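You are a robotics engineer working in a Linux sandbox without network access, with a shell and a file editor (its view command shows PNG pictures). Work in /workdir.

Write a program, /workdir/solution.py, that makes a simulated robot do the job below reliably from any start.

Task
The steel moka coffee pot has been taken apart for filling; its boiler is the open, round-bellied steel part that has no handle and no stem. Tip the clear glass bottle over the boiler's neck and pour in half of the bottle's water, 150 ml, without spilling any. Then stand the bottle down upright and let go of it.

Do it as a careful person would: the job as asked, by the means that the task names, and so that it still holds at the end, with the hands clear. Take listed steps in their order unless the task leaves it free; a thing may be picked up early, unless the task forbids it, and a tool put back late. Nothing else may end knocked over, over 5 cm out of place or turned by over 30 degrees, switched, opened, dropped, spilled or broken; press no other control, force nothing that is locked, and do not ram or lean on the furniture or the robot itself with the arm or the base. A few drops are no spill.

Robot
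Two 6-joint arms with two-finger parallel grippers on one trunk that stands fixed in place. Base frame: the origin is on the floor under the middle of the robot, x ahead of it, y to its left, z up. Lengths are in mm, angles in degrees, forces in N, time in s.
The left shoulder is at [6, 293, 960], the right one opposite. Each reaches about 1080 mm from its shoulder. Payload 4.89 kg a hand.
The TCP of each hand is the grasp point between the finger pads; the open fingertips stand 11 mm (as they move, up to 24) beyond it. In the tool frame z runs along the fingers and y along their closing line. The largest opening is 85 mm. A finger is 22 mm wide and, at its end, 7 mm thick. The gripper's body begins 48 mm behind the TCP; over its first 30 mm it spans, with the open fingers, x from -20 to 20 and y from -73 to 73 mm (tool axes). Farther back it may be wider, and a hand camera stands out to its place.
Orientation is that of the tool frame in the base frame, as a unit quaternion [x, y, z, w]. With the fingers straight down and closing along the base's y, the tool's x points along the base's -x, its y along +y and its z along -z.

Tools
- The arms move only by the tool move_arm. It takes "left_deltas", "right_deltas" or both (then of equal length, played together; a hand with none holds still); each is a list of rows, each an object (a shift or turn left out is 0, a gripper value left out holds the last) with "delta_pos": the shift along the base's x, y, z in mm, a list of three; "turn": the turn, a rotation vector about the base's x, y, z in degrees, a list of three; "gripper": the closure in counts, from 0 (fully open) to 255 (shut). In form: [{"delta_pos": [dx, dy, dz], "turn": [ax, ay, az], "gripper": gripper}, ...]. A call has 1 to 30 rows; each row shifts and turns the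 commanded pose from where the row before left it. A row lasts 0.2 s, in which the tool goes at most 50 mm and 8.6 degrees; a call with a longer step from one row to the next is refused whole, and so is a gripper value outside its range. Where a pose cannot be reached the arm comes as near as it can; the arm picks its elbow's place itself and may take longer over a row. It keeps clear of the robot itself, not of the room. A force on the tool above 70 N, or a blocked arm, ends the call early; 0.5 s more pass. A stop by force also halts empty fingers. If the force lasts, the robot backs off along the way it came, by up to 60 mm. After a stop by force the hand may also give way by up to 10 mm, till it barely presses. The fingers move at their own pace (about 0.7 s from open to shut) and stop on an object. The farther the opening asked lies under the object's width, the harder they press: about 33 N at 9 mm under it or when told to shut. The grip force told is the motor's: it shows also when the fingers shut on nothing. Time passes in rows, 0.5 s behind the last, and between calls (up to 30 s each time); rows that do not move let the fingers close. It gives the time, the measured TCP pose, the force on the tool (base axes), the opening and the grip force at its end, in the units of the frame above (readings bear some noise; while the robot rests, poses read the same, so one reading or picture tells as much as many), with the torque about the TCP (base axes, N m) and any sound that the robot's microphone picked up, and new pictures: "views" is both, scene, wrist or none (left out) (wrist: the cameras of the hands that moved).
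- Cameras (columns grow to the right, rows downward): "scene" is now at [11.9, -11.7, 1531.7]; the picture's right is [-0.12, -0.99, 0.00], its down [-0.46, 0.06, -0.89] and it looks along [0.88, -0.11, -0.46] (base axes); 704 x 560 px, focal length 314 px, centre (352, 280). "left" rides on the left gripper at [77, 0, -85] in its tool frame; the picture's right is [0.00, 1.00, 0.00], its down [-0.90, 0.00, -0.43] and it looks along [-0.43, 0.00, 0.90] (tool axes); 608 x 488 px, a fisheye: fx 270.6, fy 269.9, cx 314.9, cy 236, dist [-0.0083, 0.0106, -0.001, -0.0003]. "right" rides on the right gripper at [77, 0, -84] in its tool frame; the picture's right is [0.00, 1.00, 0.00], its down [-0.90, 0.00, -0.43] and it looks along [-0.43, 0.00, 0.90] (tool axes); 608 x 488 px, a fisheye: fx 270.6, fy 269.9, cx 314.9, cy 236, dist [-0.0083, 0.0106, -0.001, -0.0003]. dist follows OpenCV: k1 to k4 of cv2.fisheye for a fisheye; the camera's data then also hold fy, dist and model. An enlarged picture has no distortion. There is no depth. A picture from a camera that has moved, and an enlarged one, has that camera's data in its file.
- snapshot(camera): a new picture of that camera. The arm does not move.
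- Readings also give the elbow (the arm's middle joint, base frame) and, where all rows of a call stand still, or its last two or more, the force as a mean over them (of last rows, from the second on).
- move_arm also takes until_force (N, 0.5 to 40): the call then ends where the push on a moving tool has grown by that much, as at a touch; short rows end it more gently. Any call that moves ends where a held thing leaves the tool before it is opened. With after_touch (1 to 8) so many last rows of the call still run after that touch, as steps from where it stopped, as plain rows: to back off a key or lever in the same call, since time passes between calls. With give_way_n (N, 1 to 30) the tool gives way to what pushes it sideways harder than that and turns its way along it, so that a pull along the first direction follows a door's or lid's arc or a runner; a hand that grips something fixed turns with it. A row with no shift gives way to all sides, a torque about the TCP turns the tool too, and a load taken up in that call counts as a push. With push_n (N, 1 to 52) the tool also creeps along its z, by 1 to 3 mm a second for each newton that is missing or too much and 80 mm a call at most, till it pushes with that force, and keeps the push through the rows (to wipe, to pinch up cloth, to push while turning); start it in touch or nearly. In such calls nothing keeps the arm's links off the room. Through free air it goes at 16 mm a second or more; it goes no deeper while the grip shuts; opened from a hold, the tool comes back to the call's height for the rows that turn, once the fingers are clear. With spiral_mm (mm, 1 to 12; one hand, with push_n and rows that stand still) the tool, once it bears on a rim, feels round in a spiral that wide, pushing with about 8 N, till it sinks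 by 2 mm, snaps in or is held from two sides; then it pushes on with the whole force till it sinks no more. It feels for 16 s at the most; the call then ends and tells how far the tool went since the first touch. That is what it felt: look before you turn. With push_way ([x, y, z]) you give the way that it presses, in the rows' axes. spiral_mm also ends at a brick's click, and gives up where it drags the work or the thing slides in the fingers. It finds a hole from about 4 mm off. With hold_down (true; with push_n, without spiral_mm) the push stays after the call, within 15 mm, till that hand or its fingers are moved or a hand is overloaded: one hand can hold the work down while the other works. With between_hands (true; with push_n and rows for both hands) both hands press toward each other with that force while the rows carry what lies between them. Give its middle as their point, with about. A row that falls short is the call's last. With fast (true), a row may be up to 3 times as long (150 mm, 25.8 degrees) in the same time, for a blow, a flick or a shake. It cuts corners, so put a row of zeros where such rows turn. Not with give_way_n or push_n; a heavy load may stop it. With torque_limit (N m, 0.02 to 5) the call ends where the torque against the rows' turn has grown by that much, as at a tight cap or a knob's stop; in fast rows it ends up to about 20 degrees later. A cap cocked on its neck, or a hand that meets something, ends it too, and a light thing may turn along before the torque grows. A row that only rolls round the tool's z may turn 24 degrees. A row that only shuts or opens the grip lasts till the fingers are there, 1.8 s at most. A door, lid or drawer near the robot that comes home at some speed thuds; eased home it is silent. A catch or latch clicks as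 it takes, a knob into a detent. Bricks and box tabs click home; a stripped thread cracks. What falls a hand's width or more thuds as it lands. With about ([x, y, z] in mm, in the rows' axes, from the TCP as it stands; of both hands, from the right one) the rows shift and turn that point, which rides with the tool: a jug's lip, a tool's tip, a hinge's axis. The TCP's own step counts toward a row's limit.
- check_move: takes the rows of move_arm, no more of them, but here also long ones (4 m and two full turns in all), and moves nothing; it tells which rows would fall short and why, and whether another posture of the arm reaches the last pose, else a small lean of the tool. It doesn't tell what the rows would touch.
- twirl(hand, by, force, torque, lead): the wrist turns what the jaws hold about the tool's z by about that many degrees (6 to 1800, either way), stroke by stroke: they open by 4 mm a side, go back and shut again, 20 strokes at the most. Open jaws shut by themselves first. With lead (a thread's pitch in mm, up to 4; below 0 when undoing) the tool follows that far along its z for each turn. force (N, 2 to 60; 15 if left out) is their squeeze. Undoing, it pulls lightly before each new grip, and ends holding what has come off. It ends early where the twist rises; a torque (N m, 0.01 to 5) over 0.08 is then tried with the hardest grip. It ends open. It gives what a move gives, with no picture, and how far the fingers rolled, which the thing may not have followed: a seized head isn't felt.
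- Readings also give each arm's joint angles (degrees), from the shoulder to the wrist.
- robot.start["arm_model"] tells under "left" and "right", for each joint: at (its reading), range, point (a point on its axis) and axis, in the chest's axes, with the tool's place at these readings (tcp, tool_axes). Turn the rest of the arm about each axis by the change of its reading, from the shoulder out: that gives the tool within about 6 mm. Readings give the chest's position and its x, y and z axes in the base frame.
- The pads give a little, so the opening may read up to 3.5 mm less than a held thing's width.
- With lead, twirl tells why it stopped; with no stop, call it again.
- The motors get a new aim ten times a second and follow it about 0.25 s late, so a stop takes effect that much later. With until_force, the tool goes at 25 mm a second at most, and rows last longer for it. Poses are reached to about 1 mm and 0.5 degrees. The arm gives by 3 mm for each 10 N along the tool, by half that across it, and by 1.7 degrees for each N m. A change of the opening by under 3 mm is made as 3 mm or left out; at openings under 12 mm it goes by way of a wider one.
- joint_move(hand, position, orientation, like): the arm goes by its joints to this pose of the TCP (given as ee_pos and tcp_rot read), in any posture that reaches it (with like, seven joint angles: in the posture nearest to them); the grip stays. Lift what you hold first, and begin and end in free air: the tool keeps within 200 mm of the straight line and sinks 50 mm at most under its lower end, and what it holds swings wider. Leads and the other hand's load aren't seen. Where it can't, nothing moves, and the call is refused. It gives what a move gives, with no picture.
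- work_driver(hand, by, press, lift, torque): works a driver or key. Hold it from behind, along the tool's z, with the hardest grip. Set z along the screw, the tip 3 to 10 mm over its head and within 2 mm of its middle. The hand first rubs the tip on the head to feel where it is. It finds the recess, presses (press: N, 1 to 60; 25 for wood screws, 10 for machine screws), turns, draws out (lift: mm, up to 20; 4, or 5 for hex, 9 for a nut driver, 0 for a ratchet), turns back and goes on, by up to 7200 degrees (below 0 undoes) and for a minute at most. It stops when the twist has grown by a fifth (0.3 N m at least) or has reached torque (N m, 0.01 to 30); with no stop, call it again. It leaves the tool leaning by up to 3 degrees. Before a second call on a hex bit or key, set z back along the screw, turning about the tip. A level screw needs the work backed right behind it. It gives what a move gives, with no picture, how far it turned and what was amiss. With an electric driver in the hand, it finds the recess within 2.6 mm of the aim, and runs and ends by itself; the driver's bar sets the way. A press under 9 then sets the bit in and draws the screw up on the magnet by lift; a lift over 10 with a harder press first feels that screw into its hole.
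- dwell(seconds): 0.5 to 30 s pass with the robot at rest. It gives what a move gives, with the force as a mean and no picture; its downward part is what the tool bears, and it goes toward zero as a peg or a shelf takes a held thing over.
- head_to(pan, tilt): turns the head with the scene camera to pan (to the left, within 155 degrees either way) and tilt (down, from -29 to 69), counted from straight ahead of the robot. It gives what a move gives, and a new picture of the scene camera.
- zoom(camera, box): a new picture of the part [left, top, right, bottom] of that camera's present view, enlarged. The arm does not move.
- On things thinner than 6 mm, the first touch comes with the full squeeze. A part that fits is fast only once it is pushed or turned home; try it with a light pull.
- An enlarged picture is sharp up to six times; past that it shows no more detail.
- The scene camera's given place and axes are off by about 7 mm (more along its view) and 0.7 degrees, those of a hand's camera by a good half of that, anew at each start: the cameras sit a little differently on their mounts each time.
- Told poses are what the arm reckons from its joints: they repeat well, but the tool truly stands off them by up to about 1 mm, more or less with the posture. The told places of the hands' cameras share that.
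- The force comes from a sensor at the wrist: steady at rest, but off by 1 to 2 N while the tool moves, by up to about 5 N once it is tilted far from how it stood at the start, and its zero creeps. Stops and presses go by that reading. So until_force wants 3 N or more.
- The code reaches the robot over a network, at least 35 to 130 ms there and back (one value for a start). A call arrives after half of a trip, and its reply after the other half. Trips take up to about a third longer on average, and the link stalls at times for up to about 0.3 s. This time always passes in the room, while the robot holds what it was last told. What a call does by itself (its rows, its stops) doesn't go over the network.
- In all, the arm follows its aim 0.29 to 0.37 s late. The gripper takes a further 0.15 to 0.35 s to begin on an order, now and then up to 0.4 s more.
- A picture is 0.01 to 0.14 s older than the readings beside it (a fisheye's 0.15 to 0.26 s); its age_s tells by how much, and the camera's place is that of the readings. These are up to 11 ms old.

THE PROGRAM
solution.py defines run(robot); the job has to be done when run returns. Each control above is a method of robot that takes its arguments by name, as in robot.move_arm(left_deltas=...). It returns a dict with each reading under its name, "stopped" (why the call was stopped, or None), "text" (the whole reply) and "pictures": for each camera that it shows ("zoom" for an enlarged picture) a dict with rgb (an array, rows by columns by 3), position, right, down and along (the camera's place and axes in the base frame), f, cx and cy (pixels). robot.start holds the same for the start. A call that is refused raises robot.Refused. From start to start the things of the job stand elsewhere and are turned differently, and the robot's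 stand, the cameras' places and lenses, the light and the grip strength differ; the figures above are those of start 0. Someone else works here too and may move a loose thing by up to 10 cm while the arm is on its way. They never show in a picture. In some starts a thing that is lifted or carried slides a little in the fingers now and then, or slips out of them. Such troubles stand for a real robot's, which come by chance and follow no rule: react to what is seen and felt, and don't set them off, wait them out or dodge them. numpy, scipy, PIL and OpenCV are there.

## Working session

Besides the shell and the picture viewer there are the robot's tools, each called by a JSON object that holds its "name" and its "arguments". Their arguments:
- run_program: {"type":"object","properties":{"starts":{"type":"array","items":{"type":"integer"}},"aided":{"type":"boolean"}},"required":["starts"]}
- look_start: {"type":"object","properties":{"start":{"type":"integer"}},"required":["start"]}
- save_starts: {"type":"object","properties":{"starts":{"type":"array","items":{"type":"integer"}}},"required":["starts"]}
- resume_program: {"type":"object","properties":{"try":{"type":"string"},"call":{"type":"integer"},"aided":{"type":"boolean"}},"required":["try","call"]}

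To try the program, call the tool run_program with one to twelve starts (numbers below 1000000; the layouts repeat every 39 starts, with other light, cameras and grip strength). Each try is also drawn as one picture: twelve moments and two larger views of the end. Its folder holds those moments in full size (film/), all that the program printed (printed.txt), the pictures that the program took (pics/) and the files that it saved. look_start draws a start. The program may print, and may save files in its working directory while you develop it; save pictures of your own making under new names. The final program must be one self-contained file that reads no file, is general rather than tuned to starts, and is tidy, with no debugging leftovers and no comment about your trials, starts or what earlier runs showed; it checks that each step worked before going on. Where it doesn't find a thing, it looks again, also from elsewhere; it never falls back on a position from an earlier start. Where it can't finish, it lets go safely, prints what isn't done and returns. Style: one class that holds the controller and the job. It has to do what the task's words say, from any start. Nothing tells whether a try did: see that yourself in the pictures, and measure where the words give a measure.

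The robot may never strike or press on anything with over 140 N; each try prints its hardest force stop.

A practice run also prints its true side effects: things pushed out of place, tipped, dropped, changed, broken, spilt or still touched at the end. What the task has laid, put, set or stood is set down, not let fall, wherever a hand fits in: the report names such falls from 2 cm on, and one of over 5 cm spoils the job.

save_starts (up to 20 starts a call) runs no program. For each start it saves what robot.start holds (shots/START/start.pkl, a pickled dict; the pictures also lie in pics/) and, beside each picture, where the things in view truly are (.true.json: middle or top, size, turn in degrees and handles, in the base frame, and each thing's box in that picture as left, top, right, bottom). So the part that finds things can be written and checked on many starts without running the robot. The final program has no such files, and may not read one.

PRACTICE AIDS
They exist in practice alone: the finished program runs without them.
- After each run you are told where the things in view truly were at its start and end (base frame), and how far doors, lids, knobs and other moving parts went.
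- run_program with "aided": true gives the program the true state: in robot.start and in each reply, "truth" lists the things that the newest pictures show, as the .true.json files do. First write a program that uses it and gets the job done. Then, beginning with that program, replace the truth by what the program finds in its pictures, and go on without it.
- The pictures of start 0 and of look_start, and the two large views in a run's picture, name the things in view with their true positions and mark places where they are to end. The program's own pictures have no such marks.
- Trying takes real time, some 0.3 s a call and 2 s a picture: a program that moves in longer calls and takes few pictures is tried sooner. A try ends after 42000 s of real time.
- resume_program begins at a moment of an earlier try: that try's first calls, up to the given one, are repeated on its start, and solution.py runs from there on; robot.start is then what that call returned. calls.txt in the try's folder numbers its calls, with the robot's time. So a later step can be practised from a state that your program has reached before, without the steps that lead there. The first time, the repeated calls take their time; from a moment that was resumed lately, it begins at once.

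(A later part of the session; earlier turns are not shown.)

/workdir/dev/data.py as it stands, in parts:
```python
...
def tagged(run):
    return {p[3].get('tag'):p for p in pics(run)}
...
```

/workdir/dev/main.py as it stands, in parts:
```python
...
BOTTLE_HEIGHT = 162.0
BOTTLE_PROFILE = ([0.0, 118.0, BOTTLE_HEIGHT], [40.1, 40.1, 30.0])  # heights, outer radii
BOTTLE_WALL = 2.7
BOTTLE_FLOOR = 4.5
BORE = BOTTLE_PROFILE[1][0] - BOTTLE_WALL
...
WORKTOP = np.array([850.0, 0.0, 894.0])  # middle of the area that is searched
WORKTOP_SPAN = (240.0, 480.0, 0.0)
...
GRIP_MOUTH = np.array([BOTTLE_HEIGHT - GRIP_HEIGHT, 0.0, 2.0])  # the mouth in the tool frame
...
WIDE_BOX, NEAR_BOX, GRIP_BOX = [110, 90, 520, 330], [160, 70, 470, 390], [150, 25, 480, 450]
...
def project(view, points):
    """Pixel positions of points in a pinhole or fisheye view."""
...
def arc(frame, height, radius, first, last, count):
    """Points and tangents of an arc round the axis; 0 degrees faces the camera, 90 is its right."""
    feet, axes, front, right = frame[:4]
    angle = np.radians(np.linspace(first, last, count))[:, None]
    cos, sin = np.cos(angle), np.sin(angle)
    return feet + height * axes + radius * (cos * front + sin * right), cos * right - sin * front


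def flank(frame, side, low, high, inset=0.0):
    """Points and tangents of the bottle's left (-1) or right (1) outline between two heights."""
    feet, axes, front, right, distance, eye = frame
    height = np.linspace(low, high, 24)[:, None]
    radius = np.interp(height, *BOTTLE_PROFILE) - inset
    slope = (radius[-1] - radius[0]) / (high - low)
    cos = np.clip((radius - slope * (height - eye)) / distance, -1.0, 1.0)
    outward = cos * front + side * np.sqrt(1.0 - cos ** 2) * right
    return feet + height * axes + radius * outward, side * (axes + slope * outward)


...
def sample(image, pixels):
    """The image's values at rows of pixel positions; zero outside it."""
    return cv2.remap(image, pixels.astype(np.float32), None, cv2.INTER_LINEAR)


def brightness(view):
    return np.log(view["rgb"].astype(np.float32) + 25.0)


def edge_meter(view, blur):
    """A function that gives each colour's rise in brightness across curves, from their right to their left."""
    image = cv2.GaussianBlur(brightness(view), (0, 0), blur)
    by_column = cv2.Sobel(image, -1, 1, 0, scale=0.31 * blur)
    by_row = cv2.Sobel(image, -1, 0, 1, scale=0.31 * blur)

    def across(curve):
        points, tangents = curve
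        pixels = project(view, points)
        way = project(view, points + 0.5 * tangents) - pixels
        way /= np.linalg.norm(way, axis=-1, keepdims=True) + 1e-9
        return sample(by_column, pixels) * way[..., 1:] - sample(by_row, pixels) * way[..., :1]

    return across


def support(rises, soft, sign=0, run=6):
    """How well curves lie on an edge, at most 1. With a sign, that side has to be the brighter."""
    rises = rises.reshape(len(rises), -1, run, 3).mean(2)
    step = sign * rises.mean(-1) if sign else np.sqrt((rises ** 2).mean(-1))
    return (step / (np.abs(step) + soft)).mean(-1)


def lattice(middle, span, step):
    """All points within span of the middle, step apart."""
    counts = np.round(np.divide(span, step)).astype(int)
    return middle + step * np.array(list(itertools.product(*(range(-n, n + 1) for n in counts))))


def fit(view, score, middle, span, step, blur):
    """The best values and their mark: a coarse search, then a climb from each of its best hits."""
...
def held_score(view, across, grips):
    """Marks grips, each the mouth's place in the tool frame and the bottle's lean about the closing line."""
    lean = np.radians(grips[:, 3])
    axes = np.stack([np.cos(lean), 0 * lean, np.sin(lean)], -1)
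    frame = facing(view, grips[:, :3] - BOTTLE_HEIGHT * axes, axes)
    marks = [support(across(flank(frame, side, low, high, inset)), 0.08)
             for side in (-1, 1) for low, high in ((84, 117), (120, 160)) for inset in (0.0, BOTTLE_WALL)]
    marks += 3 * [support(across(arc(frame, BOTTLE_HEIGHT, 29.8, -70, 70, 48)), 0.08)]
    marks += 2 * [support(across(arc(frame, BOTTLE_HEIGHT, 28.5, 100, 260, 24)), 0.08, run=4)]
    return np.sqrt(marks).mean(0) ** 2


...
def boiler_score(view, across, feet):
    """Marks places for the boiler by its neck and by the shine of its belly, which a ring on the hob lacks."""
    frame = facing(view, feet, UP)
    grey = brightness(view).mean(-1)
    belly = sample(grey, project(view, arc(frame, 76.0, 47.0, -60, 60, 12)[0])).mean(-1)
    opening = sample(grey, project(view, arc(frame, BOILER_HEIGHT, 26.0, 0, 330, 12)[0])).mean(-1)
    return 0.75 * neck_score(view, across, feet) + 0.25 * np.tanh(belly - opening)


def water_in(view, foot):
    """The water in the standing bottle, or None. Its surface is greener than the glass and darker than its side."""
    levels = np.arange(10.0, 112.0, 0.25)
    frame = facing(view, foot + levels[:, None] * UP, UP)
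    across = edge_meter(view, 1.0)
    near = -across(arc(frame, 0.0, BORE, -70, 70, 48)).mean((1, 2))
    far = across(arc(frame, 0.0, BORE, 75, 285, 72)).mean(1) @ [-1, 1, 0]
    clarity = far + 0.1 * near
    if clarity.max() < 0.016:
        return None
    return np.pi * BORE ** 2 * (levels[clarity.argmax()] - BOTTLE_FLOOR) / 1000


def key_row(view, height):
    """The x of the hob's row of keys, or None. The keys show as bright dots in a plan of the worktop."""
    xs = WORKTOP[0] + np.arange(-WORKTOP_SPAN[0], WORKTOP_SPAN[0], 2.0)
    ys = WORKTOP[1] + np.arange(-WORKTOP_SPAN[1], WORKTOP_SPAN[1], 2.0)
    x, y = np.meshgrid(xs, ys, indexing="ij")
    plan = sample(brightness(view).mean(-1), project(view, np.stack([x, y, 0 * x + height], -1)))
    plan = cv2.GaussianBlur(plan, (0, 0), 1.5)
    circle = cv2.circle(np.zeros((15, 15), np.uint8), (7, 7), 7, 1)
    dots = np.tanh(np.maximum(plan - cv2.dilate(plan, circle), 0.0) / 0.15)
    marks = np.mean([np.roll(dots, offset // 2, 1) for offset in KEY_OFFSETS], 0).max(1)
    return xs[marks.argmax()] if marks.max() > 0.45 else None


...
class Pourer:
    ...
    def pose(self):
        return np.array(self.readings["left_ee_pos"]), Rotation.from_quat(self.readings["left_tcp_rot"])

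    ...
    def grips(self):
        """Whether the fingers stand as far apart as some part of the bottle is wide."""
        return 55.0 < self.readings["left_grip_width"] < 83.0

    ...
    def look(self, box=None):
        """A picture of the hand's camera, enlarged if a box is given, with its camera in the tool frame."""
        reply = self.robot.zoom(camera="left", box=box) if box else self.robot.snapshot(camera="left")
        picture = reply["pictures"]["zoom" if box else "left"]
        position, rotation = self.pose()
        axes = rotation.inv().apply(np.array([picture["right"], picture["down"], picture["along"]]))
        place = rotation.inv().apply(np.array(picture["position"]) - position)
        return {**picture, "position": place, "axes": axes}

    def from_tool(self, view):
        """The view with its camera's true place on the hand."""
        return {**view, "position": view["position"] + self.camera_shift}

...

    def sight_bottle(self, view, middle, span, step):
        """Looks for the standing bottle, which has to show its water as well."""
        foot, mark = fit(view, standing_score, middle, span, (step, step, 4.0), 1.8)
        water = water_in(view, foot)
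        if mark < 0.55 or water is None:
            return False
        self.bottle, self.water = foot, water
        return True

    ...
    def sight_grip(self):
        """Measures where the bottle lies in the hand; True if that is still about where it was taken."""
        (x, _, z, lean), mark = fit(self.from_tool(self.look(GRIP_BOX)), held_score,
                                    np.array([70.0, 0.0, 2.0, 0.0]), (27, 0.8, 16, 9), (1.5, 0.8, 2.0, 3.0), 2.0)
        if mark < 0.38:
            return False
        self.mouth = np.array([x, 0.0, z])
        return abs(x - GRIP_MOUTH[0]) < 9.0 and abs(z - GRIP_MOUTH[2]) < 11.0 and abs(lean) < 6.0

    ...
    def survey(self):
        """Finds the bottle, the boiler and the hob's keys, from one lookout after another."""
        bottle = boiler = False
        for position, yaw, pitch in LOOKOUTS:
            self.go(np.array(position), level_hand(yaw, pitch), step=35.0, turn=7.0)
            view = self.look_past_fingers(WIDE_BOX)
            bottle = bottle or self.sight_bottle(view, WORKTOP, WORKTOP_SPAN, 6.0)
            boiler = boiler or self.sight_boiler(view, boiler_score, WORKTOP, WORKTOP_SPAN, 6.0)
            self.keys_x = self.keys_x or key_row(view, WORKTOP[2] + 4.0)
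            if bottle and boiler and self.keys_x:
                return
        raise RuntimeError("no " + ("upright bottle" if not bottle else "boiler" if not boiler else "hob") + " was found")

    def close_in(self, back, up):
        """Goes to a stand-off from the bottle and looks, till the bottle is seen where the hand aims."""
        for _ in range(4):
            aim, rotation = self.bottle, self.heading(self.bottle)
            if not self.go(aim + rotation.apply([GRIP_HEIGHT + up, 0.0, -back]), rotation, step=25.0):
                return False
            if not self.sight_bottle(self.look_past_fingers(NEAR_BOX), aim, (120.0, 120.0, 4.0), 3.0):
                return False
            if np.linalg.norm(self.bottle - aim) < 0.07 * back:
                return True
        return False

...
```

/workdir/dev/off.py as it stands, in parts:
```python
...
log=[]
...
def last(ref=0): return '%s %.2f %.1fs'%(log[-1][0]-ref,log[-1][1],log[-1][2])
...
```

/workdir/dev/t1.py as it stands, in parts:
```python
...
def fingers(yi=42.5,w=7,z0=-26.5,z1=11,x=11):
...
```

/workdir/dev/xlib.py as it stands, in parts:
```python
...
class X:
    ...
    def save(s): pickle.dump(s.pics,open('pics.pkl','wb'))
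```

```bash
cd /workdir/dev; cat off.py; echo ------; cat off4.py; echo -----; cat data.py; echo ----; cat flow.py
```

```text
import sys,time,importlib
from data import *
import main as M
from main import *
np.set_printoptions(precision=1,suppress=True,linewidth=220)
class Fake:
    start={}
    def zoom(s,**k): return {'pictures':{'zoom':s.pic}}
    def snapshot(s,**k): return {'pictures':{'left':s.pic}}
log=[]
_fit=M.fit
def fit_(*a):
    t=time.time(); r=_fit(*a); log.append((r[0],r[1],time.time()-t)); return r
M.fit=fit_
def last(ref=0): return '%s %.2f %.1fs'%(log[-1][0]-ref,log[-1][1],log[-1][2])
for k in map(int,sys.argv[1:]):
    Tg=tagged('007_start%d'%k); f=Fake(); P=Pourer(f)
    def at(t): f.pic=Tg[t][2]; P.readings=Tg[t][3]; return (np.array(truth(Tg[t],'soda flask')['centre'])-[0,0,81])
    m=np.array(truth(Tg['look'],'moka pot')['centre'])-[0,0,44]
    b=at('survey_z'); v=P.look_past_fingers(1); o=[k,'cal',last()]
    o+=['| B',P.sight_bottle(v,WORKTOP,WORKTOP_SPAN,6.),last(b),round(P.water or 0)]
    o+=['| M',P.sight_boiler(v,boiler_score,WORKTOP,WORKTOP_SPAN,6.),last(m),'keys',key_row(v,898)]; print(*o); o=['  ']
    for t in('near150_z','near75_z','end_z'):
        b=at(t); v=P.look_past_fingers(1); o+=['|',last(),P.sight_bottle(v,b+[31,-22,0],(120.,120.,4.),3.),last(b),round(P.water)]
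    print(*o); o=['  ']
    for t in('open','shut_z','look_z','tilt_z','after_z'):
        at(t); o+=['|',P.sight_grip(),last()]
    print(*o); o=['  ']
    at('look'); o+=['|',P.sight_boiler(P.from_base(P.look()),boiler_score,m+[20,31,0],(120.,120.,3.),3.),last(m)]
    at('tilt'); o+=['|',P.sight_boiler(P.from_base(P.look()),neck_score,P.boiler,(15.,15.,3.),3.),last(m)]
    o+=['neg',P.sight_boiler(P.from_base(P.look()),neck_score,m+[40,40,0],(15.,15.,3.),3.),last(m)]
    at('near75_z'); o+=['negheld',P.sight_grip(),last()]
    b=at('survey_z'); v=P.from_base(P.look(1)); o+=['caddy',P.sight_bottle(v,b+[50,-280,0],(100,100,0),6.),last(b),water_in(v,log[-1][0])]
    print(*o)
print(stroke_for(300,150),stroke_for(175,150),stroke_for(360,210))
------
import sys; args=sys.argv[1:]; sys.argv=sys.argv[:1]
from off import *
import os
if not os.path.exists('/tmp/v/held.pkl'):
    V=[]
    for k in range(3,15):
        Tg=tagged('007_start%d'%k); f=Fake(); P=Pourer(f)
        def at(t): f.pic=Tg[t][2]; P.readings=Tg[t][3]
        at('near75_z'); P.look_past_fingers(1)
        for t in('open','shut_z','look_z','tilt_z','after_z','near75_z'):
            at(t); p,r=P.pose(); c=r.inv().apply(np.array(truth(Tg[t],'soda flask')['centre'])-p)
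            V.append((k,t,P.from_tool(P.look(1 if t!='open' else None)),c+[81,0,0]))
    pickle.dump(V,open('/tmp/v/held.pkl','wb'))
V=pickle.load(open('/tmp/v/held.pkl','rb'))
def glassy(v):
    img=cv2.GaussianBlur(M.brightness0(v),(0,0),.7)
    pts=lattice(np.array([40.,0,2]),(20,20,0),(4,4,1)); T=np.median(sample(img,project(v,pts[None]))[0],0)
    d=img-T; g=d.mean(-1,keepdims=True)
    return -np.sqrt(((g+CW*(d-g))**2).mean(-1,keepdims=True)).repeat(3,-1)
M.brightness0=M.brightness
M.brightness=lambda v:v['img']
CW,WI,SOFT,PR=map(float,args)
def score(view,across,grips):
    lean=np.radians(grips[:,3]); axes=np.stack([np.cos(lean),0*lean,np.sin(lean)],-1)
    frame=facing(view,grips[:,:3]-162*axes,axes)
    m=[support(across(flank(frame,side,low,high)),SOFT,1) for side in(-1,1) for low,high in((84,117),(120,160))]
    if WI: m+=[-WI*np.maximum(0,support(across(flank(frame,side,low,high,-3.2)),SOFT,1)) for side in(-1,1) for low,high in((84,117),(120,160))]
    eye=np.sign(162-frame[5][:,0,0])
    near=across(arc(frame,162,29.8,-70,70,48)); far=across(arc(frame,162,28.5,100,260,24))
    m+=[2*support(near,SOFT,-1),support(far,SOFT,1,4)]
    return np.sum(m,0)/7-PR*(np.abs(grips[:,2]-2)+np.abs(grips[:,3]))
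row=[]
for k,t,v,c in V:
    v['img']=glassy(v)
    X,s=_f(v,score,np.array([70.,0,2,0]),(27,.8,16,9),(1.5,.8,2,3),2.) if (_f:=M.fit) else 0
    row.append('%5.1f %4.1f %4.1f %.2f'%(X[0]-c[0],(X[2]-c[2]) if t!='near75_z' else 0,X[3],s))
    if t=='near75_z': print('%2d'%k,' | '.join(row)); row=[]
-----
import pickle, numpy as np, glob
def pics(run):
    return pickle.load(open(f'/workdir/runs/{run}/pics.pkl','rb'))
def tagged(run):
    return {p[3].get('tag'):p for p in pics(run)}
def truth(p,name):
    for a in p[3].get('truth') or []:
        if a['name']==name: return a
----
import numpy as np
from scipy.optimize import brentq
from scipy.spatial.transform import Rotation as R
Z=np.arange(4.5,162,1.); RR=np.interp(Z,[0,118,162],[37.3,37.3,27.3])
def held(th,head):
    a=np.radians(th); c=np.clip((27.3-((162-Z)*np.cos(a)+np.reshape(head,(-1,1)))/np.sin(a))/RR,-1,1)
    return (RR*RR*(np.arccos(c)-c*np.sqrt(1-c*c))).sum(-1)/1000
H=np.arange(0,50.)
def left(V,prof,k,p):
    t=np.arange(0,.2*(len(prof)-1),.02)
    for th in np.interp(t,.2*np.arange(len(prof)),prof): V-=.02*k*np.interp(V,held(th,H),H)**p
    return V
D={'B':([56,64,72,80,88,88,88,88,88,80,72,64,56],143),'C':([56,64,76,88,88,88,88,88,88,72,56],151),'D':([56,64,72,80,88,93,93,85,77,69,61,56],160)}
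if __name__=='__main__':
  for p in(1,1.5,2):
    k=brentq(lambda k:300-left(300,D['B'][0],k,p)-143,.01,100)
    print(p,round(k,3),[round(300-left(300,D[n][0],k,p)) for n in D],'peak89',round(300-left(300,np.array(D['B'][0])+1,k,p)),'hold+1',round(300-left(300,[56,64,72,80]+[88]*6+[80,72,64,56],k,p)))
  from xlib import tool
  # clearance in a frame with d=+x, n=+y, boiler at origin, rim z=0
  BO=([-88,-70,-45,-25,-8,0],[46,50,51,49,44,43])
  def gap(P):
    r=np.hypot(P[:,0],P[:,1]); zz=np.linspace(-88,0,45); return np.hypot(np.maximum(r[:,None]-np.interp(zz,*BO),0),P[:,2:]-zz).min()
  def box(x,y,z): return np.stack(np.meshgrid(*[np.linspace(*a,7) for a in(x,y,z)]),-1).reshape(-1,3)
  pad=box((-11,11),(-47,-40),(-27,13)); link=np.concatenate([box((-14,14),(-50-s*20,-40),(-20-s*28,-19-s*28)) for s in np.linspace(0,1,6)]); body=box((-20,20),(-70,70),(-78,-48))
  def bottle(mx):
    z,a=[v.ravel() for v in np.meshgrid(np.linspace(0,162,28),np.radians(np.arange(0,360,15)))]; r=np.interp(z,[0,118,162],[40,40,30])
    return np.stack([mx-162+z,r*np.cos(a),2+r*np.sin(a)],-1)
  def pose(th,fw,lz,mx):
    Rt=R.from_rotvec([-np.radians(th),0,0])*tool(0,0); return np.array([0,fw,lz])-Rt.apply([mx,-29,2]),Rt
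  for mx,real in((89,89),(77,77),(89,70),(89,56)):
    print('mouth assumed',mx,'real',real)
    for th,fw,lz in zip([56,64,72,80,88],[4,12,12,8,0],[58,50,41,30,19]):
        p,Rt=pose(th,fw,lz,mx); print('  ',th,[round(gap(p+Rt.apply(a))) for a in(pad,link,body,bottle(real))],end='')
    p1,R1=pose(56,4,58,mx); p0=np.array([-60,-150,-88+40+162-mx]); out=[]
    for s in np.linspace(0,1,21):
        p=p0+s*(p1-p0); Rt=R.from_rotvec([-np.radians(56*s),0,0])*tool(0,0); out.append([gap(p+Rt.apply(a)) for a in(pad,link,body,bottle(real))]+[(p+Rt.apply(bottle(real)))[:,2].min()+88])
    print('\n   linear approach',np.min(out,0).round())
```

```bash
cd /workdir/dev; cp main.py main_v0.py; python - <<'EOF'
s=open('main.py').read()
def rep(a,b):
    global s
    assert s.count(a)==1,(a,s.count(a))
    s=s.replace(a,b)
rep('''def flank(frame, side, low, high, inset=0.0):''','''def flank(frame, side, low, high):''')
rep('''np.interp(height, *BOTTLE_PROFILE) - inset''','''np.interp(height, *BOTTLE_PROFILE)''')
rep('''def brightness(view):
    return np.log(view["rgb"].astype(np.float32) + 25.0)
''','''def by_likeness(view):
    """The view (tool frame) redrawn the brighter, the more it looks like the bottle between the fingers."""
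    image = cv2.GaussianBlur(view["image"], (0, 0), 0.7)
    patch = lattice(np.array([40.0, 0.0, GRIP_MOUTH[2]]), (20, 20, 0), (4, 4, 1))
    change = image - np.median(sample(image, project(view, patch[None]))[0], 0)
    change = 2.0 * change - change.mean(-1, keepdims=True)  # a change of colour counts double
    return {**view, "image": -np.sqrt((change ** 2).mean(-1, keepdims=True)).repeat(3, -1)}
''')
rep('''image = cv2.GaussianBlur(brightness(view), (0, 0), blur)''','''image = cv2.GaussianBlur(view["image"], (0, 0), blur)''')
rep('''    marks = [support(across(flank(frame, side, low, high, inset)), 0.08)
             for side in (-1, 1) for low, high in ((84, 117), (120, 160)) for inset in (0.0, BOTTLE_WALL)]
    marks += 3 * [support(across(arc(frame, BOTTLE_HEIGHT, 29.8, -70, 70, 48)), 0.08)]
    marks += 2 * [support(across(arc(frame, BOTTLE_HEIGHT, 28.5, 100, 260, 24)), 0.08, run=4)]
    return np.sqrt(marks).mean(0) ** 2
''','''    marks = [support(across(flank(frame, side, low, high)), 0.08, sign=1)
             for side in (-1, 1) for low, high in ((84, 117), (120, 160))]
    marks += 2 * [support(across(arc(frame, BOTTLE_HEIGHT, 29.8, -70, 70, 48)), 0.08, sign=-1)]
    marks.append(support(across(arc(frame, BOTTLE_HEIGHT, 28.5, 100, 260, 24)), 0.08, sign=1, run=4))
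    return np.mean(marks, 0) - 0.003 * (np.abs(grips[:, 2] - GRIP_MOUTH[2]) + np.abs(grips[:, 3]))
''')
rep('''grey = brightness(view).mean(-1)''','''grey = view["image"].mean(-1)''')
rep('''plan = sample(brightness(view).mean(-1),''','''plan = sample(view["image"].mean(-1),''')
rep('''    clarity = far + 0.1 * near
    if clarity.max() < 0.016:
        return None
    return np.pi * BORE ** 2 * (levels[clarity.argmax()] - BOTTLE_FLOOR) / 1000
''','''    best = (far + 0.1 * near).argmax()
    water_in.far = far[best]
    return np.pi * BORE ** 2 * (levels[best] - BOTTLE_FLOOR) / 1000 if far[best] > 0.010 else None
''')
rep('''        return {**picture, "position": place, "axes": axes}''','''        return {**picture, "position": place, "axes": axes, "image": np.log(picture["rgb"].astype(np.float32) + 25.0)}''')
rep('''    def sight_bottle(self, view, middle, span, step):''','''    def sight_bottle(self, view, middle, span, step, least):''')
rep('''if mark < 0.55 or water is None:''','''if mark < least or water is None:''')
rep('''WORKTOP, WORKTOP_SPAN, 6.0)
            boiler''','''WORKTOP, WORKTOP_SPAN, 6.0, least=0.61)
            boiler''')
rep('''aim, (120.0, 120.0, 4.0), 3.0):''','''aim, (120.0, 120.0, 4.0), 3.0, least=0.5):''')
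rep('''fit(self.from_tool(self.look(GRIP_BOX)), held_score,''','''fit(by_likeness(self.from_tool(self.look(GRIP_BOX))), held_score,''')
rep('''if mark < 0.38:''','''if mark < 0.31:''')
open('main.py','w').write(s)
s=open('off.py').read()
rep("P.sight_bottle(v,WORKTOP,WORKTOP_SPAN,6.),last(b),round(P.water or 0)","P.sight_bottle(v,WORKTOP,WORKTOP_SPAN,6.,.61),last(b),round(P.water or 0),round(M.water_in.far,3)")
rep("(120.,120.,4.),3.),last(b),round(P.water)","(120.,120.,4.),3.,.5),last(b),round(P.water),round(M.water_in.far,3)")
rep("(100,100,0),6.),last(b),water_in(v,log[-1][0])","(100,100,0),6.,.61),last(b),water_in(v,log[-1][0]),round(M.water_in.far,3)")
open('off.py','w').write(s)
EOF
(python off.py 3 4 5 6 7 8 > /tmp/o1.txt 2>&1 &) ; python off.py 9 10 11 12 13 14 > /tmp/o2.txt 2>&1; sleep 5; cat /tmp/o1.txt /tmp/o2.txt
```

```text
3 cal [ 6.3  0.8 -8.7] 0.55 0.1s | B True [-3.8  3.   0.8] 0.75 0.5s 304 0.028 | M True [ 2.2  0.2 -6.2] 0.58 0.8s keys 740.0
   | [ 6.6  0.9 -8.2] 0.50 0.1s True [-0.2  1.7 -1.2] 0.67 0.7s 303 0.024 | [ 6.3  1.2 -8.5] 0.54 0.1s True [ 0.4  0.8 -2. ] 0.68 0.7s 303 0.02 | [ 6.3  1.2 -8.4] 0.54 0.1s True [ 0.1  0.8 -1.6] 0.67 0.7s 141 0.017
   | True [88.  -0.9  1.  -0.3] 0.59 0.7s | True [87.5 -0.2  1.   0. ] 0.56 0.6s | True [87.5 -0.2  0.8  0. ] 0.50 0.6s | True [88.  -0.6  1.  -0.3] 0.52 0.6s | True [89.8  2.2  9.6 -4.2] 0.49 0.6s
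   | True [ 1.4  1.  -3.6] 0.64 0.9s | True [-1.  -0.5 -2.7] 0.57 0.1s neg False [40.3 21.7 -3. ] 0.07 0.1s negheld False [85.9 -0.2  8.6 -2.1] 0.18 0.6s caddy False [  28.4 -286.6   -9.6] 0.56 0.2s 129.63285713399014 0.025
4 cal [ 0.2  1.8 -0.6] 0.53 0.1s | B True [-2.6  4.2  0.4] 0.72 0.5s 304 0.032 | M True [ 3.   1.8 -8.3] 0.61 0.8s keys 740.0
   | [ 0.6  2.2 -0.5] 0.53 0.1s True [ 0.1  2.  -2.4] 0.63 0.7s 304 0.019 | [0.4 2.1 0.5] 0.54 0.1s True [ 1.3  1.4 -2.4] 0.63 0.7s 305 0.018 | [-0.3  1.8  0.3] 0.54 0.1s True [ 1.3  1.7 -2.8] 0.60 0.7s 157 0.017
   | True [88.5 -0.8 11.6  1.2] 0.44 0.7s | True [86.7 -0.4  4.6  1.2] 0.49 0.6s | True [87.4  0.   4.8  0.9] 0.58 0.6s | True [87.2 -0.9  5.2  1.2] 0.54 0.6s | True [86.6 -0.6  5.2  1.2] 0.58 0.6s
   | True [ 2.   3.4 -5.1] 0.61 0.9s | True [ 0.5 -0.2 -4.2] 0.62 0.1s neg False [56.8 43.9  3. ] 0.06 0.1s negheld False [82.5 -0.6 20.2 -1.2] 0.21 0.6s caddy False [  50.  -270.4   -3.6] 0.54 0.2s 140.61869248432828 0.023
5 cal [-3.   0.2 -4.5] 0.55 0.1s | B True [-0.2  2.   2.4] 0.74 0.5s 304 0.03 | M True [ 3.   0.  -0.8] 0.62 0.8s keys 746.0
   | [-2.6  0.3 -4.7] 0.56 0.1s True [-0.2 -0.4  0.8] 0.69 0.7s 304 0.029 | [-2.4  0.3 -4.7] 0.56 0.1s True [ 0.4 -0.4  0. ] 0.68 0.7s 302 0.025 | [-2.9 -0.2 -4.5] 0.55 0.1s True [ 1.  -0.1 -0.8] 0.68 0.7s 159 0.024
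   | True [88.  -0.1  1.6 -0.6] 0.49 0.7s | True [88.  -0.1  3.   0.6] 0.48 0.6s | True [88.3  0.2  2.4 -0.6] 0.46 0.6s | True [88.6 -0.4  2.6 -0.3] 0.55 0.6s | True [89.3 -0.8  5.6  0. ] 0.48 0.6s
   | True [ 2.3  0.7 -1.8] 0.64 0.9s | True [-1.3 -0.5 -0.9] 0.58 0.1s neg False [60.1 50.2  1.2] 0.12 0.1s negheld False [66.8  0.9 20.6  3.6] 0.16 0.6s caddy False [  30.8 -284.8   -6. ] 0.56 0.2s 140.61869248432828 0.034
6 cal [-0.7 -0.5  3.4] 0.51 0.1s | B True [-3.2  1.8  1.2] 0.73 0.5s 305 0.032 | M True [ 4.  -0.6 -4.7] 0.61 0.8s keys 742.0
   | [-0.5  0.   3.4] 0.52 0.1s True [-0.2 -0.4 -1.6] 0.66 0.7s 304 0.023 | [-0.3 -0.5  3.4] 0.52 0.1s True [ 0.1 -0.1 -0.8] 0.69 0.7s 303 0.021 | [-0.6 -0.5  3.9] 0.53 0.1s True [ 0.4 -0.1 -0.8] 0.67 0.7s 151 0.019
   | True [87.5 -0.8  2.2  0. ] 0.54 0.7s | True [87.5  0.2  2.4  0.3] 0.52 0.6s | True [87.6 -0.2  2.4  0.3] 0.57 0.6s | True [87.7 -0.4  2.8  0.3] 0.57 0.6s | True [87.4  0.1  2.2  0.3] 0.57 0.6s
   | True [ 0.8  0.4 -0.9] 0.63 1.0s | True [-0.4 -0.8 -0.9] 0.61 0.1s neg False [28.6 56.2 -3.9] 0.07 0.1s negheld False [78.4 -0.5 18.4 -1.2] 0.15 0.6s caddy False [  28.4 -271.6   -2.4] 0.53 0.2s 137.32294187922685 0.024
7 cal [1.4 1.  2.9] 0.47 0.1s | B True [-2.  5.  6.] 0.70 0.6s 311 0.026 | M True [10.4  2.6 -4.4] 0.51 1.0s keys 746.0
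   | [1.5 1.  3. ] 0.50 0.2s True [-0.2  1.1  2. ] 0.62 0.7s 302 0.028 | [1.5 1.2 2.7] 0.48 0.1s True [0.4 1.1 0.8] 0.61 0.7s 302 0.02 | [1.4 1.  3.3] 0.49 0.1s True [0.7 2.3 0.4] 0.60 0.8s 145 0.018
   | True [89.  -0.6  1.6 -0.9] 0.50 0.7s | True [89.2 -0.2  1.8 -0.3] 0.50 0.6s | True [88.9 -0.4  1.8 -0.3] 0.54 0.6s | True [89.7 -0.5  1.4 -0.6] 0.53 0.6s | True [88.9 -0.4  1.8  0. ] 0.53 0.6s
   | True [ 2.3  3.1 -1.5] 0.56 0.9s | True [-0.4 -0.2 -0.9] 0.51 0.1s neg False [31.  33.1 -2.4] 0.04 0.1s negheld False [42.9 -1.5 -1.6 -5.7] 0.14 0.6s caddy False [  32.6 -285.4   -2. ] 0.53 0.2s 141.7172760193621 0.018
8 cal [-1.8  1.6  3.6] 0.51 0.1s | B True [ 1.6 -1.8  3.6] 0.72 0.5s 301 0.026 | M True [11.6 -2.4 -5. ] 0.60 0.9s keys 746.0
   | [-1.4  1.8  4.2] 0.48 0.1s True [ 0.4 -0.4  1.2] 0.62 0.7s 302 0.021 | [-1.8  1.6  4.2] 0.48 0.1s True [ 1.  -0.1 -0.4] 0.59 0.7s 301 0.025 | [-1.8  1.6  4.2] 0.48 0.1s True [ 0.7 -0.1  0. ] 0.59 0.8s 153 0.02
   | True [88.5 -0.9  6.4  1.8] 0.48 0.7s | True [87.4  0.2  6.   2.1] 0.46 0.6s | True [87.5 -1.   1.6 -0.6] 0.50 0.6s | True [88.  -1.8  2.2 -0.9] 0.52 0.6s | True [87.4 -0.6  2.  -0.6] 0.49 0.6s
   | True [ 1.1  0.4 -2.1] 0.61 1.0s | True [-1.  -0.2 -2.7] 0.52 0.1s neg False [29.8 33.1 -3. ] 0.06 0.1s negheld False [83.6  1.  21.  -2.7] 0.18 0.6s caddy False [  40.4 -292.    -1.2] 0.55 0.2s 137.32294187922685 0.029
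[56.5 64.5 72.5 80.5 88.5 88.5 88.5 88.5 88.5 80.5 72.5 64.5 56.5] [53.7 61.7 69.7 77.7 85.7 85.7 85.7 85.7 85.7 77.7 69.7 61.7 53.7] [52.8 60.8 68.8 76.8 84.8 84.8 84.8 84.8 84.8 76.8 68.8 60.8 52.8]
9 cal [ 0.  -2.1 -2.9] 0.52 0.1s | B True [1.  2.  2.4] 0.72 0.5s 308 0.023 | M True [ 8.4  0.6 -3.2] 0.62 0.8s keys 746.0
   | [ 0.  -1.8 -2.7] 0.52 0.1s True [0.1 0.2 0.8] 0.68 0.7s 302 0.021 | [ 0.2 -2.  -2.7] 0.53 0.1s True [ 0.4 -0.1 -0.4] 0.63 0.7s 302 0.022 | [-0.2 -2.2 -2.2] 0.55 0.1s True [0.4 0.5 0. ] 0.65 0.7s 161 0.023
   | True [88.3  0.   1.4 -0.9] 0.51 0.7s | True [88.8 -0.7  2.  -0.6] 0.50 0.5s | True [88.8 -0.6  2.6 -0.3] 0.58 0.6s | True [89.  -1.1  2.6 -0.9] 0.55 0.6s | True [88.8 -0.2  3.4  0. ] 0.57 0.6s
   | True [ 0.8  1.  -0.6] 0.62 0.9s | True [-0.7 -0.2 -1.8] 0.58 0.1s neg False [53.5 57.7  0.3] 0.07 0.1s negheld False [84.7 -0.6 16.8 -4.8] 0.22 0.6s caddy False [  92.6 -256.6    1.2] 0.54 0.2s 145.01302662446355 0.021
10 cal [ 2.5 -1.4 -1.2] 0.51 0.1s | B True [-3.2  2.   0.4] 0.72 0.5s 304 0.026 | M True [ 5.6 -2.6 -6.5] 0.55 0.9s keys 740.0
   | [ 3.4 -1.4 -1.2] 0.52 0.1s True [-0.5  0.2 -0.8] 0.66 0.7s 304 0.027 | [ 3.4 -1.4 -1.4] 0.49 0.1s True [ 0.4 -0.1 -1.2] 0.68 0.7s 303 0.021 | [ 2.7 -1.5 -1.6] 0.53 0.1s True [-0.5  0.2  0. ] 0.68 0.7s 153 0.018
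   | True [87.7 -0.2  1.  -0.3] 0.47 0.7s | True [88.6  0.4  1.8  0.3] 0.41 0.6s | True [89.2  0.4  1.8 -0.3] 0.49 0.6s | True [89.4 -0.   1.8 -0.3] 0.53 0.6s | True [81.8  1.4  1.6 -1.5] 0.52 0.6s
   | True [ 0.5  1.3 -0.9] 0.61 0.8s | True [-0.7 -0.5 -0.6] 0.57 0.1s neg False [36.7 45.1 -0.6] 0.07 0.1s negheld False [84.1  1.8 14.2 -3. ] 0.20 0.6s caddy False [  63.2 -269.2   -2.8] 0.53 0.2s 146.11161015949736 0.023
11 cal [ 1.5 -2.  -3.1] 0.55 0.1s | B True [0.6 0.  0.4] 0.74 0.5s 301 0.032 | M True [ 3.4  0.6 -4.7] 0.65 0.8s keys 744.0
   | [ 1.9 -1.8 -3. ] 0.52 0.1s True [ 0.1  0.5 -0.8] 0.67 0.7s 301 0.025 | [ 1.5 -1.8 -3. ] 0.52 0.1s True [ 0.4  0.2 -1.2] 0.64 0.7s 303 0.024 | [ 1.2 -2.  -2.4] 0.54 0.1s True [ 0.4  0.2 -0.8] 0.66 0.7s 137 0.019
   | True [87.7  0.2  2.4 -0. ] 0.50 0.7s | True [87.7  1.   6.6  0.6] 0.41 0.6s | True [87.1 -0.3  2.8  0.3] 0.55 0.6s | True [87.2 -1.1  2.2 -0.3] 0.52 0.6s | True [87.  -0.5  2.6  0. ] 0.54 0.6s
   | True [ 0.5  1.  -2.7] 0.64 0.9s | True [-0.4 -1.4 -2.7] 0.61 0.1s neg False [48.4 55.   3. ] 0.06 0.1s negheld False [85.5  0.4 10.  -4.8] 0.16 0.6s caddy False [  65.6 -276.4   -7.2] 0.57 0.2s 137.32294187922685 0.032
12 cal [ 2.6  0.7 -3. ] 0.53 0.1s | B True [-8.  -3.8 -0.4] 0.73 0.5s 305 0.031 | M True [  0.4 -10.   -7.7] 0.58 0.8s keys 734.0
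   | [ 2.5  1.  -2.9] 0.54 0.1s True [-3.8 -5.8 -1.6] 0.67 0.7s 301 0.028 | [ 2.4  1.2 -3.1] 0.55 0.1s True [-3.2 -3.7 -3.2] 0.70 0.7s 304 0.017 | [ 2.4  1.  -2.7] 0.54 0.1s True [-3.5 -3.7 -2.4] 0.67 0.7s 163 0.018
   | True [87.1  1.8 10.2  0.6] 0.47 0.7s | True [86.6  0.2  5.6  0. ] 0.42 0.6s | False [53.8  0.2  9.4  0.9] 0.46 0.6s | False [52.6 -0.2 13.   2.7] 0.49 0.6s | False [53.2  0.3 13.2  3. ] 0.48 0.6s
   | True [ 0.5 -4.1 -3.9] 0.65 0.9s | True [-2.8 -5.  -2.4] 0.55 0.1s neg False [49.  52.   5.7] 0.07 0.1s negheld False [83.5 -1.4  5.6 -3. ] 0.16 0.6s caddy False [  54.8 -275.2   -2.4] 0.53 0.2s 155.99886197480168 0.03
13 cal [-1.6 -0.7  3.5] 0.53 0.1s | B True [ 2.   1.  -0.4] 0.74 0.5s 307 0.028 | M True [-0.4  1.8  0.1] 0.61 0.9s keys 796.0
   | [-1.1 -0.9  3.8] 0.52 0.2s True [ 1.3  0.2 -1.2] 0.68 0.8s 302 0.026 | [-1.6 -0.6  3. ] 0.53 0.1s True [ 0.7  0.2 -0.4] 0.67 0.8s 301 0.022 | [-1.8 -1.2  3.3] 0.53 0.1s True [ 0.1  1.1 -0.8] 0.69 0.7s 157 0.02
   | True [88.3  0.2  2.  -0.6] 0.47 0.7s | True [88.2 -0.4  2.4  0. ] 0.46 0.6s | True [88.1 -0.9  3.   0.3] 0.57 0.6s | True [88.3 -0.5  3.   0. ] 0.55 0.6s | True [86.9 -0.3  2.6  0.3] 0.54 0.6s
   | True [ 0.2  2.5 -2.4] 0.66 0.9s | True [-1.  -0.2 -1.5] 0.61 0.1s neg False [42.7 52.3  2.4] 0.11 0.1s negheld False [ 81.6   0.4   4.4 -10.5] 0.17 0.6s caddy False [  72.8 -259.6   -8. ] 0.57 0.2s 131.83002420405776 0.034
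14 cal [-3.  -3.6  7.2] 0.49 0.1s | B True [-0.8  2.   5.6] 0.73 0.5s 308 0.025 | M True [13.4 -5.  -3.8] 0.56 0.9s keys 746.0
   | [-2.7 -3.8  7.4] 0.49 0.1s True [ 0.7 -0.1  1.6] 0.67 0.7s 303 0.025 | [-2.4 -3.9  6.9] 0.48 0.1s True [0.7 0.5 0.8] 0.64 0.7s 303 0.023 | [-2.3 -3.5  6.4] 0.47 0.1s True [0.4 0.8 1.2] 0.64 0.7s 153 0.021
   | True [90.1 -1.6  0.6 -0.9] 0.47 0.7s | True [90.   0.3  0.8 -0.6] 0.43 0.6s | True [90.2 -0.2  1.  -0.9] 0.46 0.6s | True [90.5 -0.2  1.  -0.9] 0.53 0.6s | True [90.2  0.5  0.6 -0.9] 0.46 0.6s
   | True [2.6 1.6 0. ] 0.61 0.9s | True [-1.6  1.   0.9] 0.50 0.1s neg False [34.3 53.2 -3. ] 0.15 0.1s negheld False [83.4  2.6 16.4 -3. ] 0.14 0.6s caddy False [  56.6 -285.4   -0.8] 0.53 0.2s 150.50594429963263 0.022
[56.5 64.5 72.5 80.5 88.5 88.5 88.5 88.5 88.5 80.5 72.5 64.5 56.5] [53.7 61.7 69.7 77.7 85.7 85.7 85.7 85.7 85.7 77.7 69.7 61.7 53.7] [52.8 60.8 68.8 76.8 84.8 84.8 84.8 84.8 84.8 76.8 68.8 60.8 52.8]
```

```bash
cd /workdir/dev; mkdir -p /tmp/v; python - <<'EOF'
from data import *
from PIL import Image
T=tagged('007_start9'); print(list(T))
a=[T[t][2]['rgb'] for t in('survey_z','near75_z','look_z','tilt_z')]
for x in a: print(x.shape)
import cv2
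a=[cv2.resize(x,(int(x.shape[1]*480/x.shape[0]),480)) for x in a]
Image.fromarray(np.concatenate(a,1)).save('/tmp/v/a.png')
EOF
cat /workdir/summ.py | head -40; ls /workdir/runs; ls /workdir/runs/007_start9
```

```text
['survey', 'survey_z', 'fingers_z', 'near150', 'near150_z', 'near75', 'near75_z', 'open', 'shut', 'shut_z', 'lifted', 'look', 'look_z', 'look_bz', 'tilt', 'tilt_z', 'tilt_bz', 'poured', 'after', 'after_z', 'end', 'end_z', 'hob', 'hob_z']
(608, 608, 3)
(608, 608, 3)
(608, 608, 3)
(608, 608, 3)
import pickle, json, glob, numpy as np
from PIL import Image
ids=sorted(int(p.split('/')[1]) for p in glob.glob('shots/*'))
for i in ids:
    s=pickle.load(open(f'shots/{i}/start.pkl','rb'))
    t=json.load(open(f'shots/{i}/pics/000_scene.true.json'))
    print(i, s['left_ee_pos'], s['right_ee_pos'], s['head pan, tilt'], s['chest position'], s['pictures']['scene']['position'], s['pictures']['scene']['f'])
    for th in t['things']:
        if 'size' in th: print('    ',th['name'],th['centre'],th['size'],th['yaw'],th['foot_top_z'])
for k in range(0,len(ids),6):
    ims=[pickle.load(open(f'shots/{i}/start.pkl','rb'))['pictures']['scene']['rgb'] for i in ids[k:k+6]]
    while len(ims)<6: ims.append(ims[0]*0)
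    Image.fromarray(np.vstack([np.hstack(ims[:3]),np.hstack(ims[3:])])).save(f'/tmp/m{k//6}.png')
003_start0
004_start0
005_start0
005_start1
005_start2
006_start0
007_start10
007_start11
007_start12
007_start13
007_start14
007_start3
007_start4
007_start5
007_start6
007_start7
007_start8
007_start9
calls.txt
film
film.png
pics
pics.pkl
printed.txt
solution.py
```

View /tmp/v/a.png

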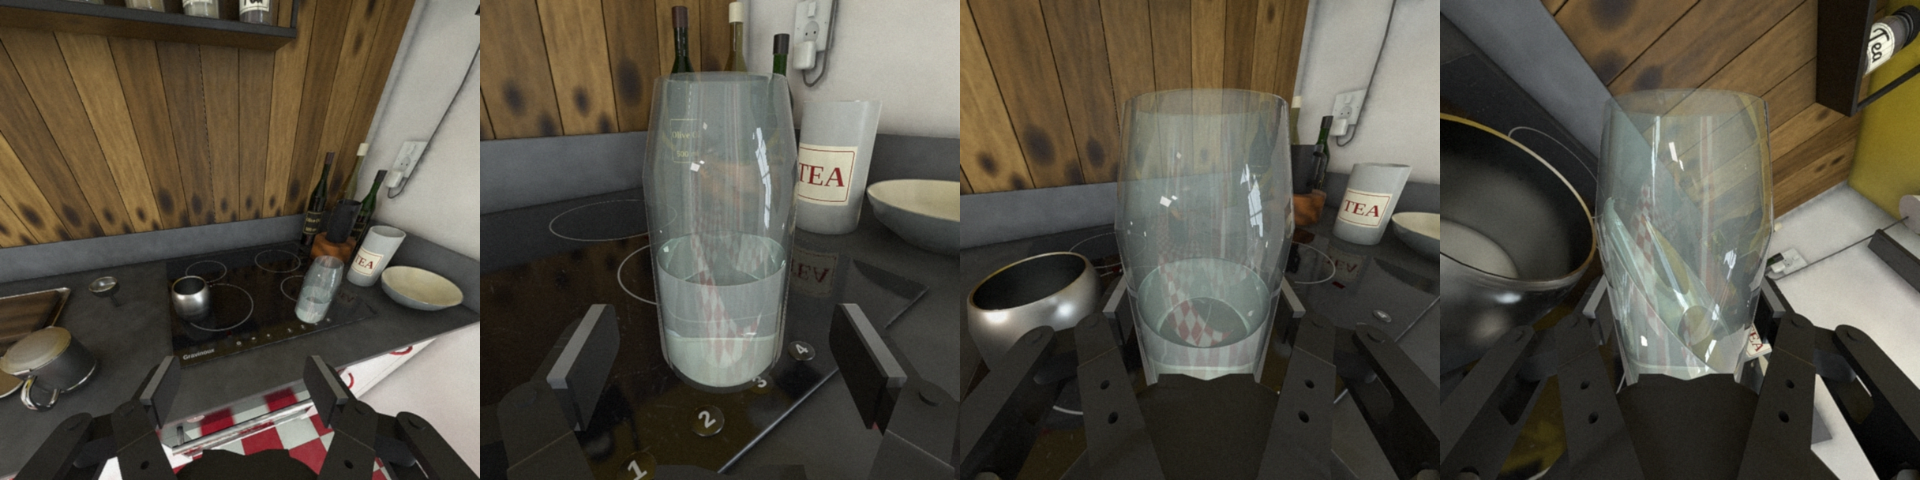

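```bash
cd /workdir/dev; sed -i 's/    water_in.far = far\[best\]\n//' main.py; python - <<'EOF'
s=open('main.py').read()
s=s.replace("    water_in.far = far[best]\n","")
open('main.py','w').write(s)
s=open('off.py').read()
s=s.replace(",round(M.water_in.far,3)","")
open('off.py','w').write(s)
s=open('flow.py').read()
s=s.replace("[58,50,41,30,19]","[61,53,42,30,19]").replace("pose(56,4,58,mx); p0=np.array([-60,-150","pose(56,4,61,mx); p0=np.array([-50,-140").replace("((89,89),(77,77),(89,70),(89,56))","((89,89),(80,80),(89,80),(89,70),(89,56))")
open('flow.py','w').write(s)
EOF
python flow.py; cat /workdir/runs/007_start9/calls.txt | cut -c1-200 | head -60; cat /workdir/runs/007_start9/printed.txt | tail -30
```

```text
1 8.783 [143, 151, 135] peak89 153 hold+1 157
1.5 2.421 [143, 151, 147] peak89 155 hold+1 155
2 0.667 [143, 150, 157] peak89 156 hold+1 153
mouth assumed 89 real 89
   56 [8, 8, 13, 13]   64 [8, 8, 13, 13]   72 [14, 14, 17, 12]   80 [22, 22, 24, 10]   88 [34, 33, 35, 7]
   linear approach [ 8.  8. 13. 13. 34.]
mouth assumed 80 real 80
   56 [6, 4, 11, 13]   64 [6, 3, 10, 13]   72 [6, 6, 13, 12]   80 [14, 14, 18, 10]   88 [25, 25, 28, 7]
   linear approach [ 6.  4. 11. 13. 33.]
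mouth assumed 89 real 80
   56 [8, 8, 13, 13]   64 [8, 8, 13, 13]   72 [14, 14, 17, 12]   80 [22, 22, 24, 10]   88 [34, 33, 35, 8]
   linear approach [ 8.  8. 13. 13. 26.]
mouth assumed 89 real 70
   56 [8, 8, 13, 13]   64 [8, 8, 13, 13]   72 [14, 14, 17, 12]   80 [22, 22, 24, 12]   88 [34, 33, 35, 11]
   linear approach [ 8.  8. 13. 13. 16.]
mouth assumed 89 real 56
   56 [8, 8, 13, 14]   64 [8, 8, 13, 13]   72 [14, 14, 17, 14]   80 [22, 22, 24, 14]   88 [34, 33, 35, 14]
   linear approach [ 8.  8. 13. 14.  3.]
1 4.5 s joint_move
2 5.6 s move_arm
3 5.7 s zoom
4 5.8 s zoom
5 8.0 s move_arm
6 8.1 s zoom
7 9.7 s move_arm
8 9.8 s zoom
9 12.2 s move_arm
10 13.8 s dwell
11 15.7 s move_arm
12 15.8 s zoom
13 17.8 s move_arm
14 19.4 s dwell
15 22.9 s move_arm
16 23.0 s zoom
17 23.1 s zoom
18 24.8 s move_arm
19 28.0 s move_arm
20 28.1 s zoom
21 28.2 s zoom
22 29.1 s move_arm
23 32.3 s move_arm
24 35.4 s move_arm
25 37.1 s move_arm
26 38.7 s dwell
27 38.8 s zoom
28 42.3 s move_arm
29 45.7 s move_arm
30 47.0 s move_arm
31 48.8 s move_arm
32 48.9 s zoom
33 51.2 s move_arm
34 51.3 s zoom
# variant B
# survey [ 780. -200.  977.] [898.0, 105.0, 940.0]
# approach 8.0 [0. 0. 0.] [898.0, 105.0, 940.0]
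# approach 9.7 [0. 0. 0.] [898.0, 105.0, 940.0]
# open 12.2 inhand [8.31 0.32 2.27] 0 180.0 85.1 boiler [898.0, 105.0, 940.0]
# empty 13.8 3.28 85.1 0.2
# shut 15.7 inhand [8.41 0.29 2.49] 0 -180.0 76.8 boiler [898.0, 105.0, 940.0]
# lifted 17.8 inhand [ 8.31 -0.15  2.64] 1 -180.0 76.8 boiler [898.0, 105.0, 940.0]
# lifted 19.4 -1.52 76.8 27.3
# look 22.9 inhand [8.8  0.04 3.22] 0 -170.0 76.8 boiler [898.0, 105.0, 940.0]
# tilt 28.0 inhand [8.53 0.01 2.81] 56 176.0 76.8 boiler [898.0, 105.0, 940.0]
# pour took 3.1999999999999957 [13.2, 40.2, 0.0, 75.3, 25.6, -74.6, 55.9]
# poured 32.3 inhand [ 8.85 -0.45  3.05] 56 176.0 76.8 boiler [898.0, 105.0, 940.0]
# after 37.1 inhand [8.21 0.76 3.37] 0 -170.0 76.8 boiler [898.0, 105.0, 940.0]
# after 38.7 0.15 76.8 27.5
STOPPED move_arm stopped in row 14 (left hand): the force on the tool changed by as much as was asked; the commanded pose now lies on the row's line, as far along as the tool got
```

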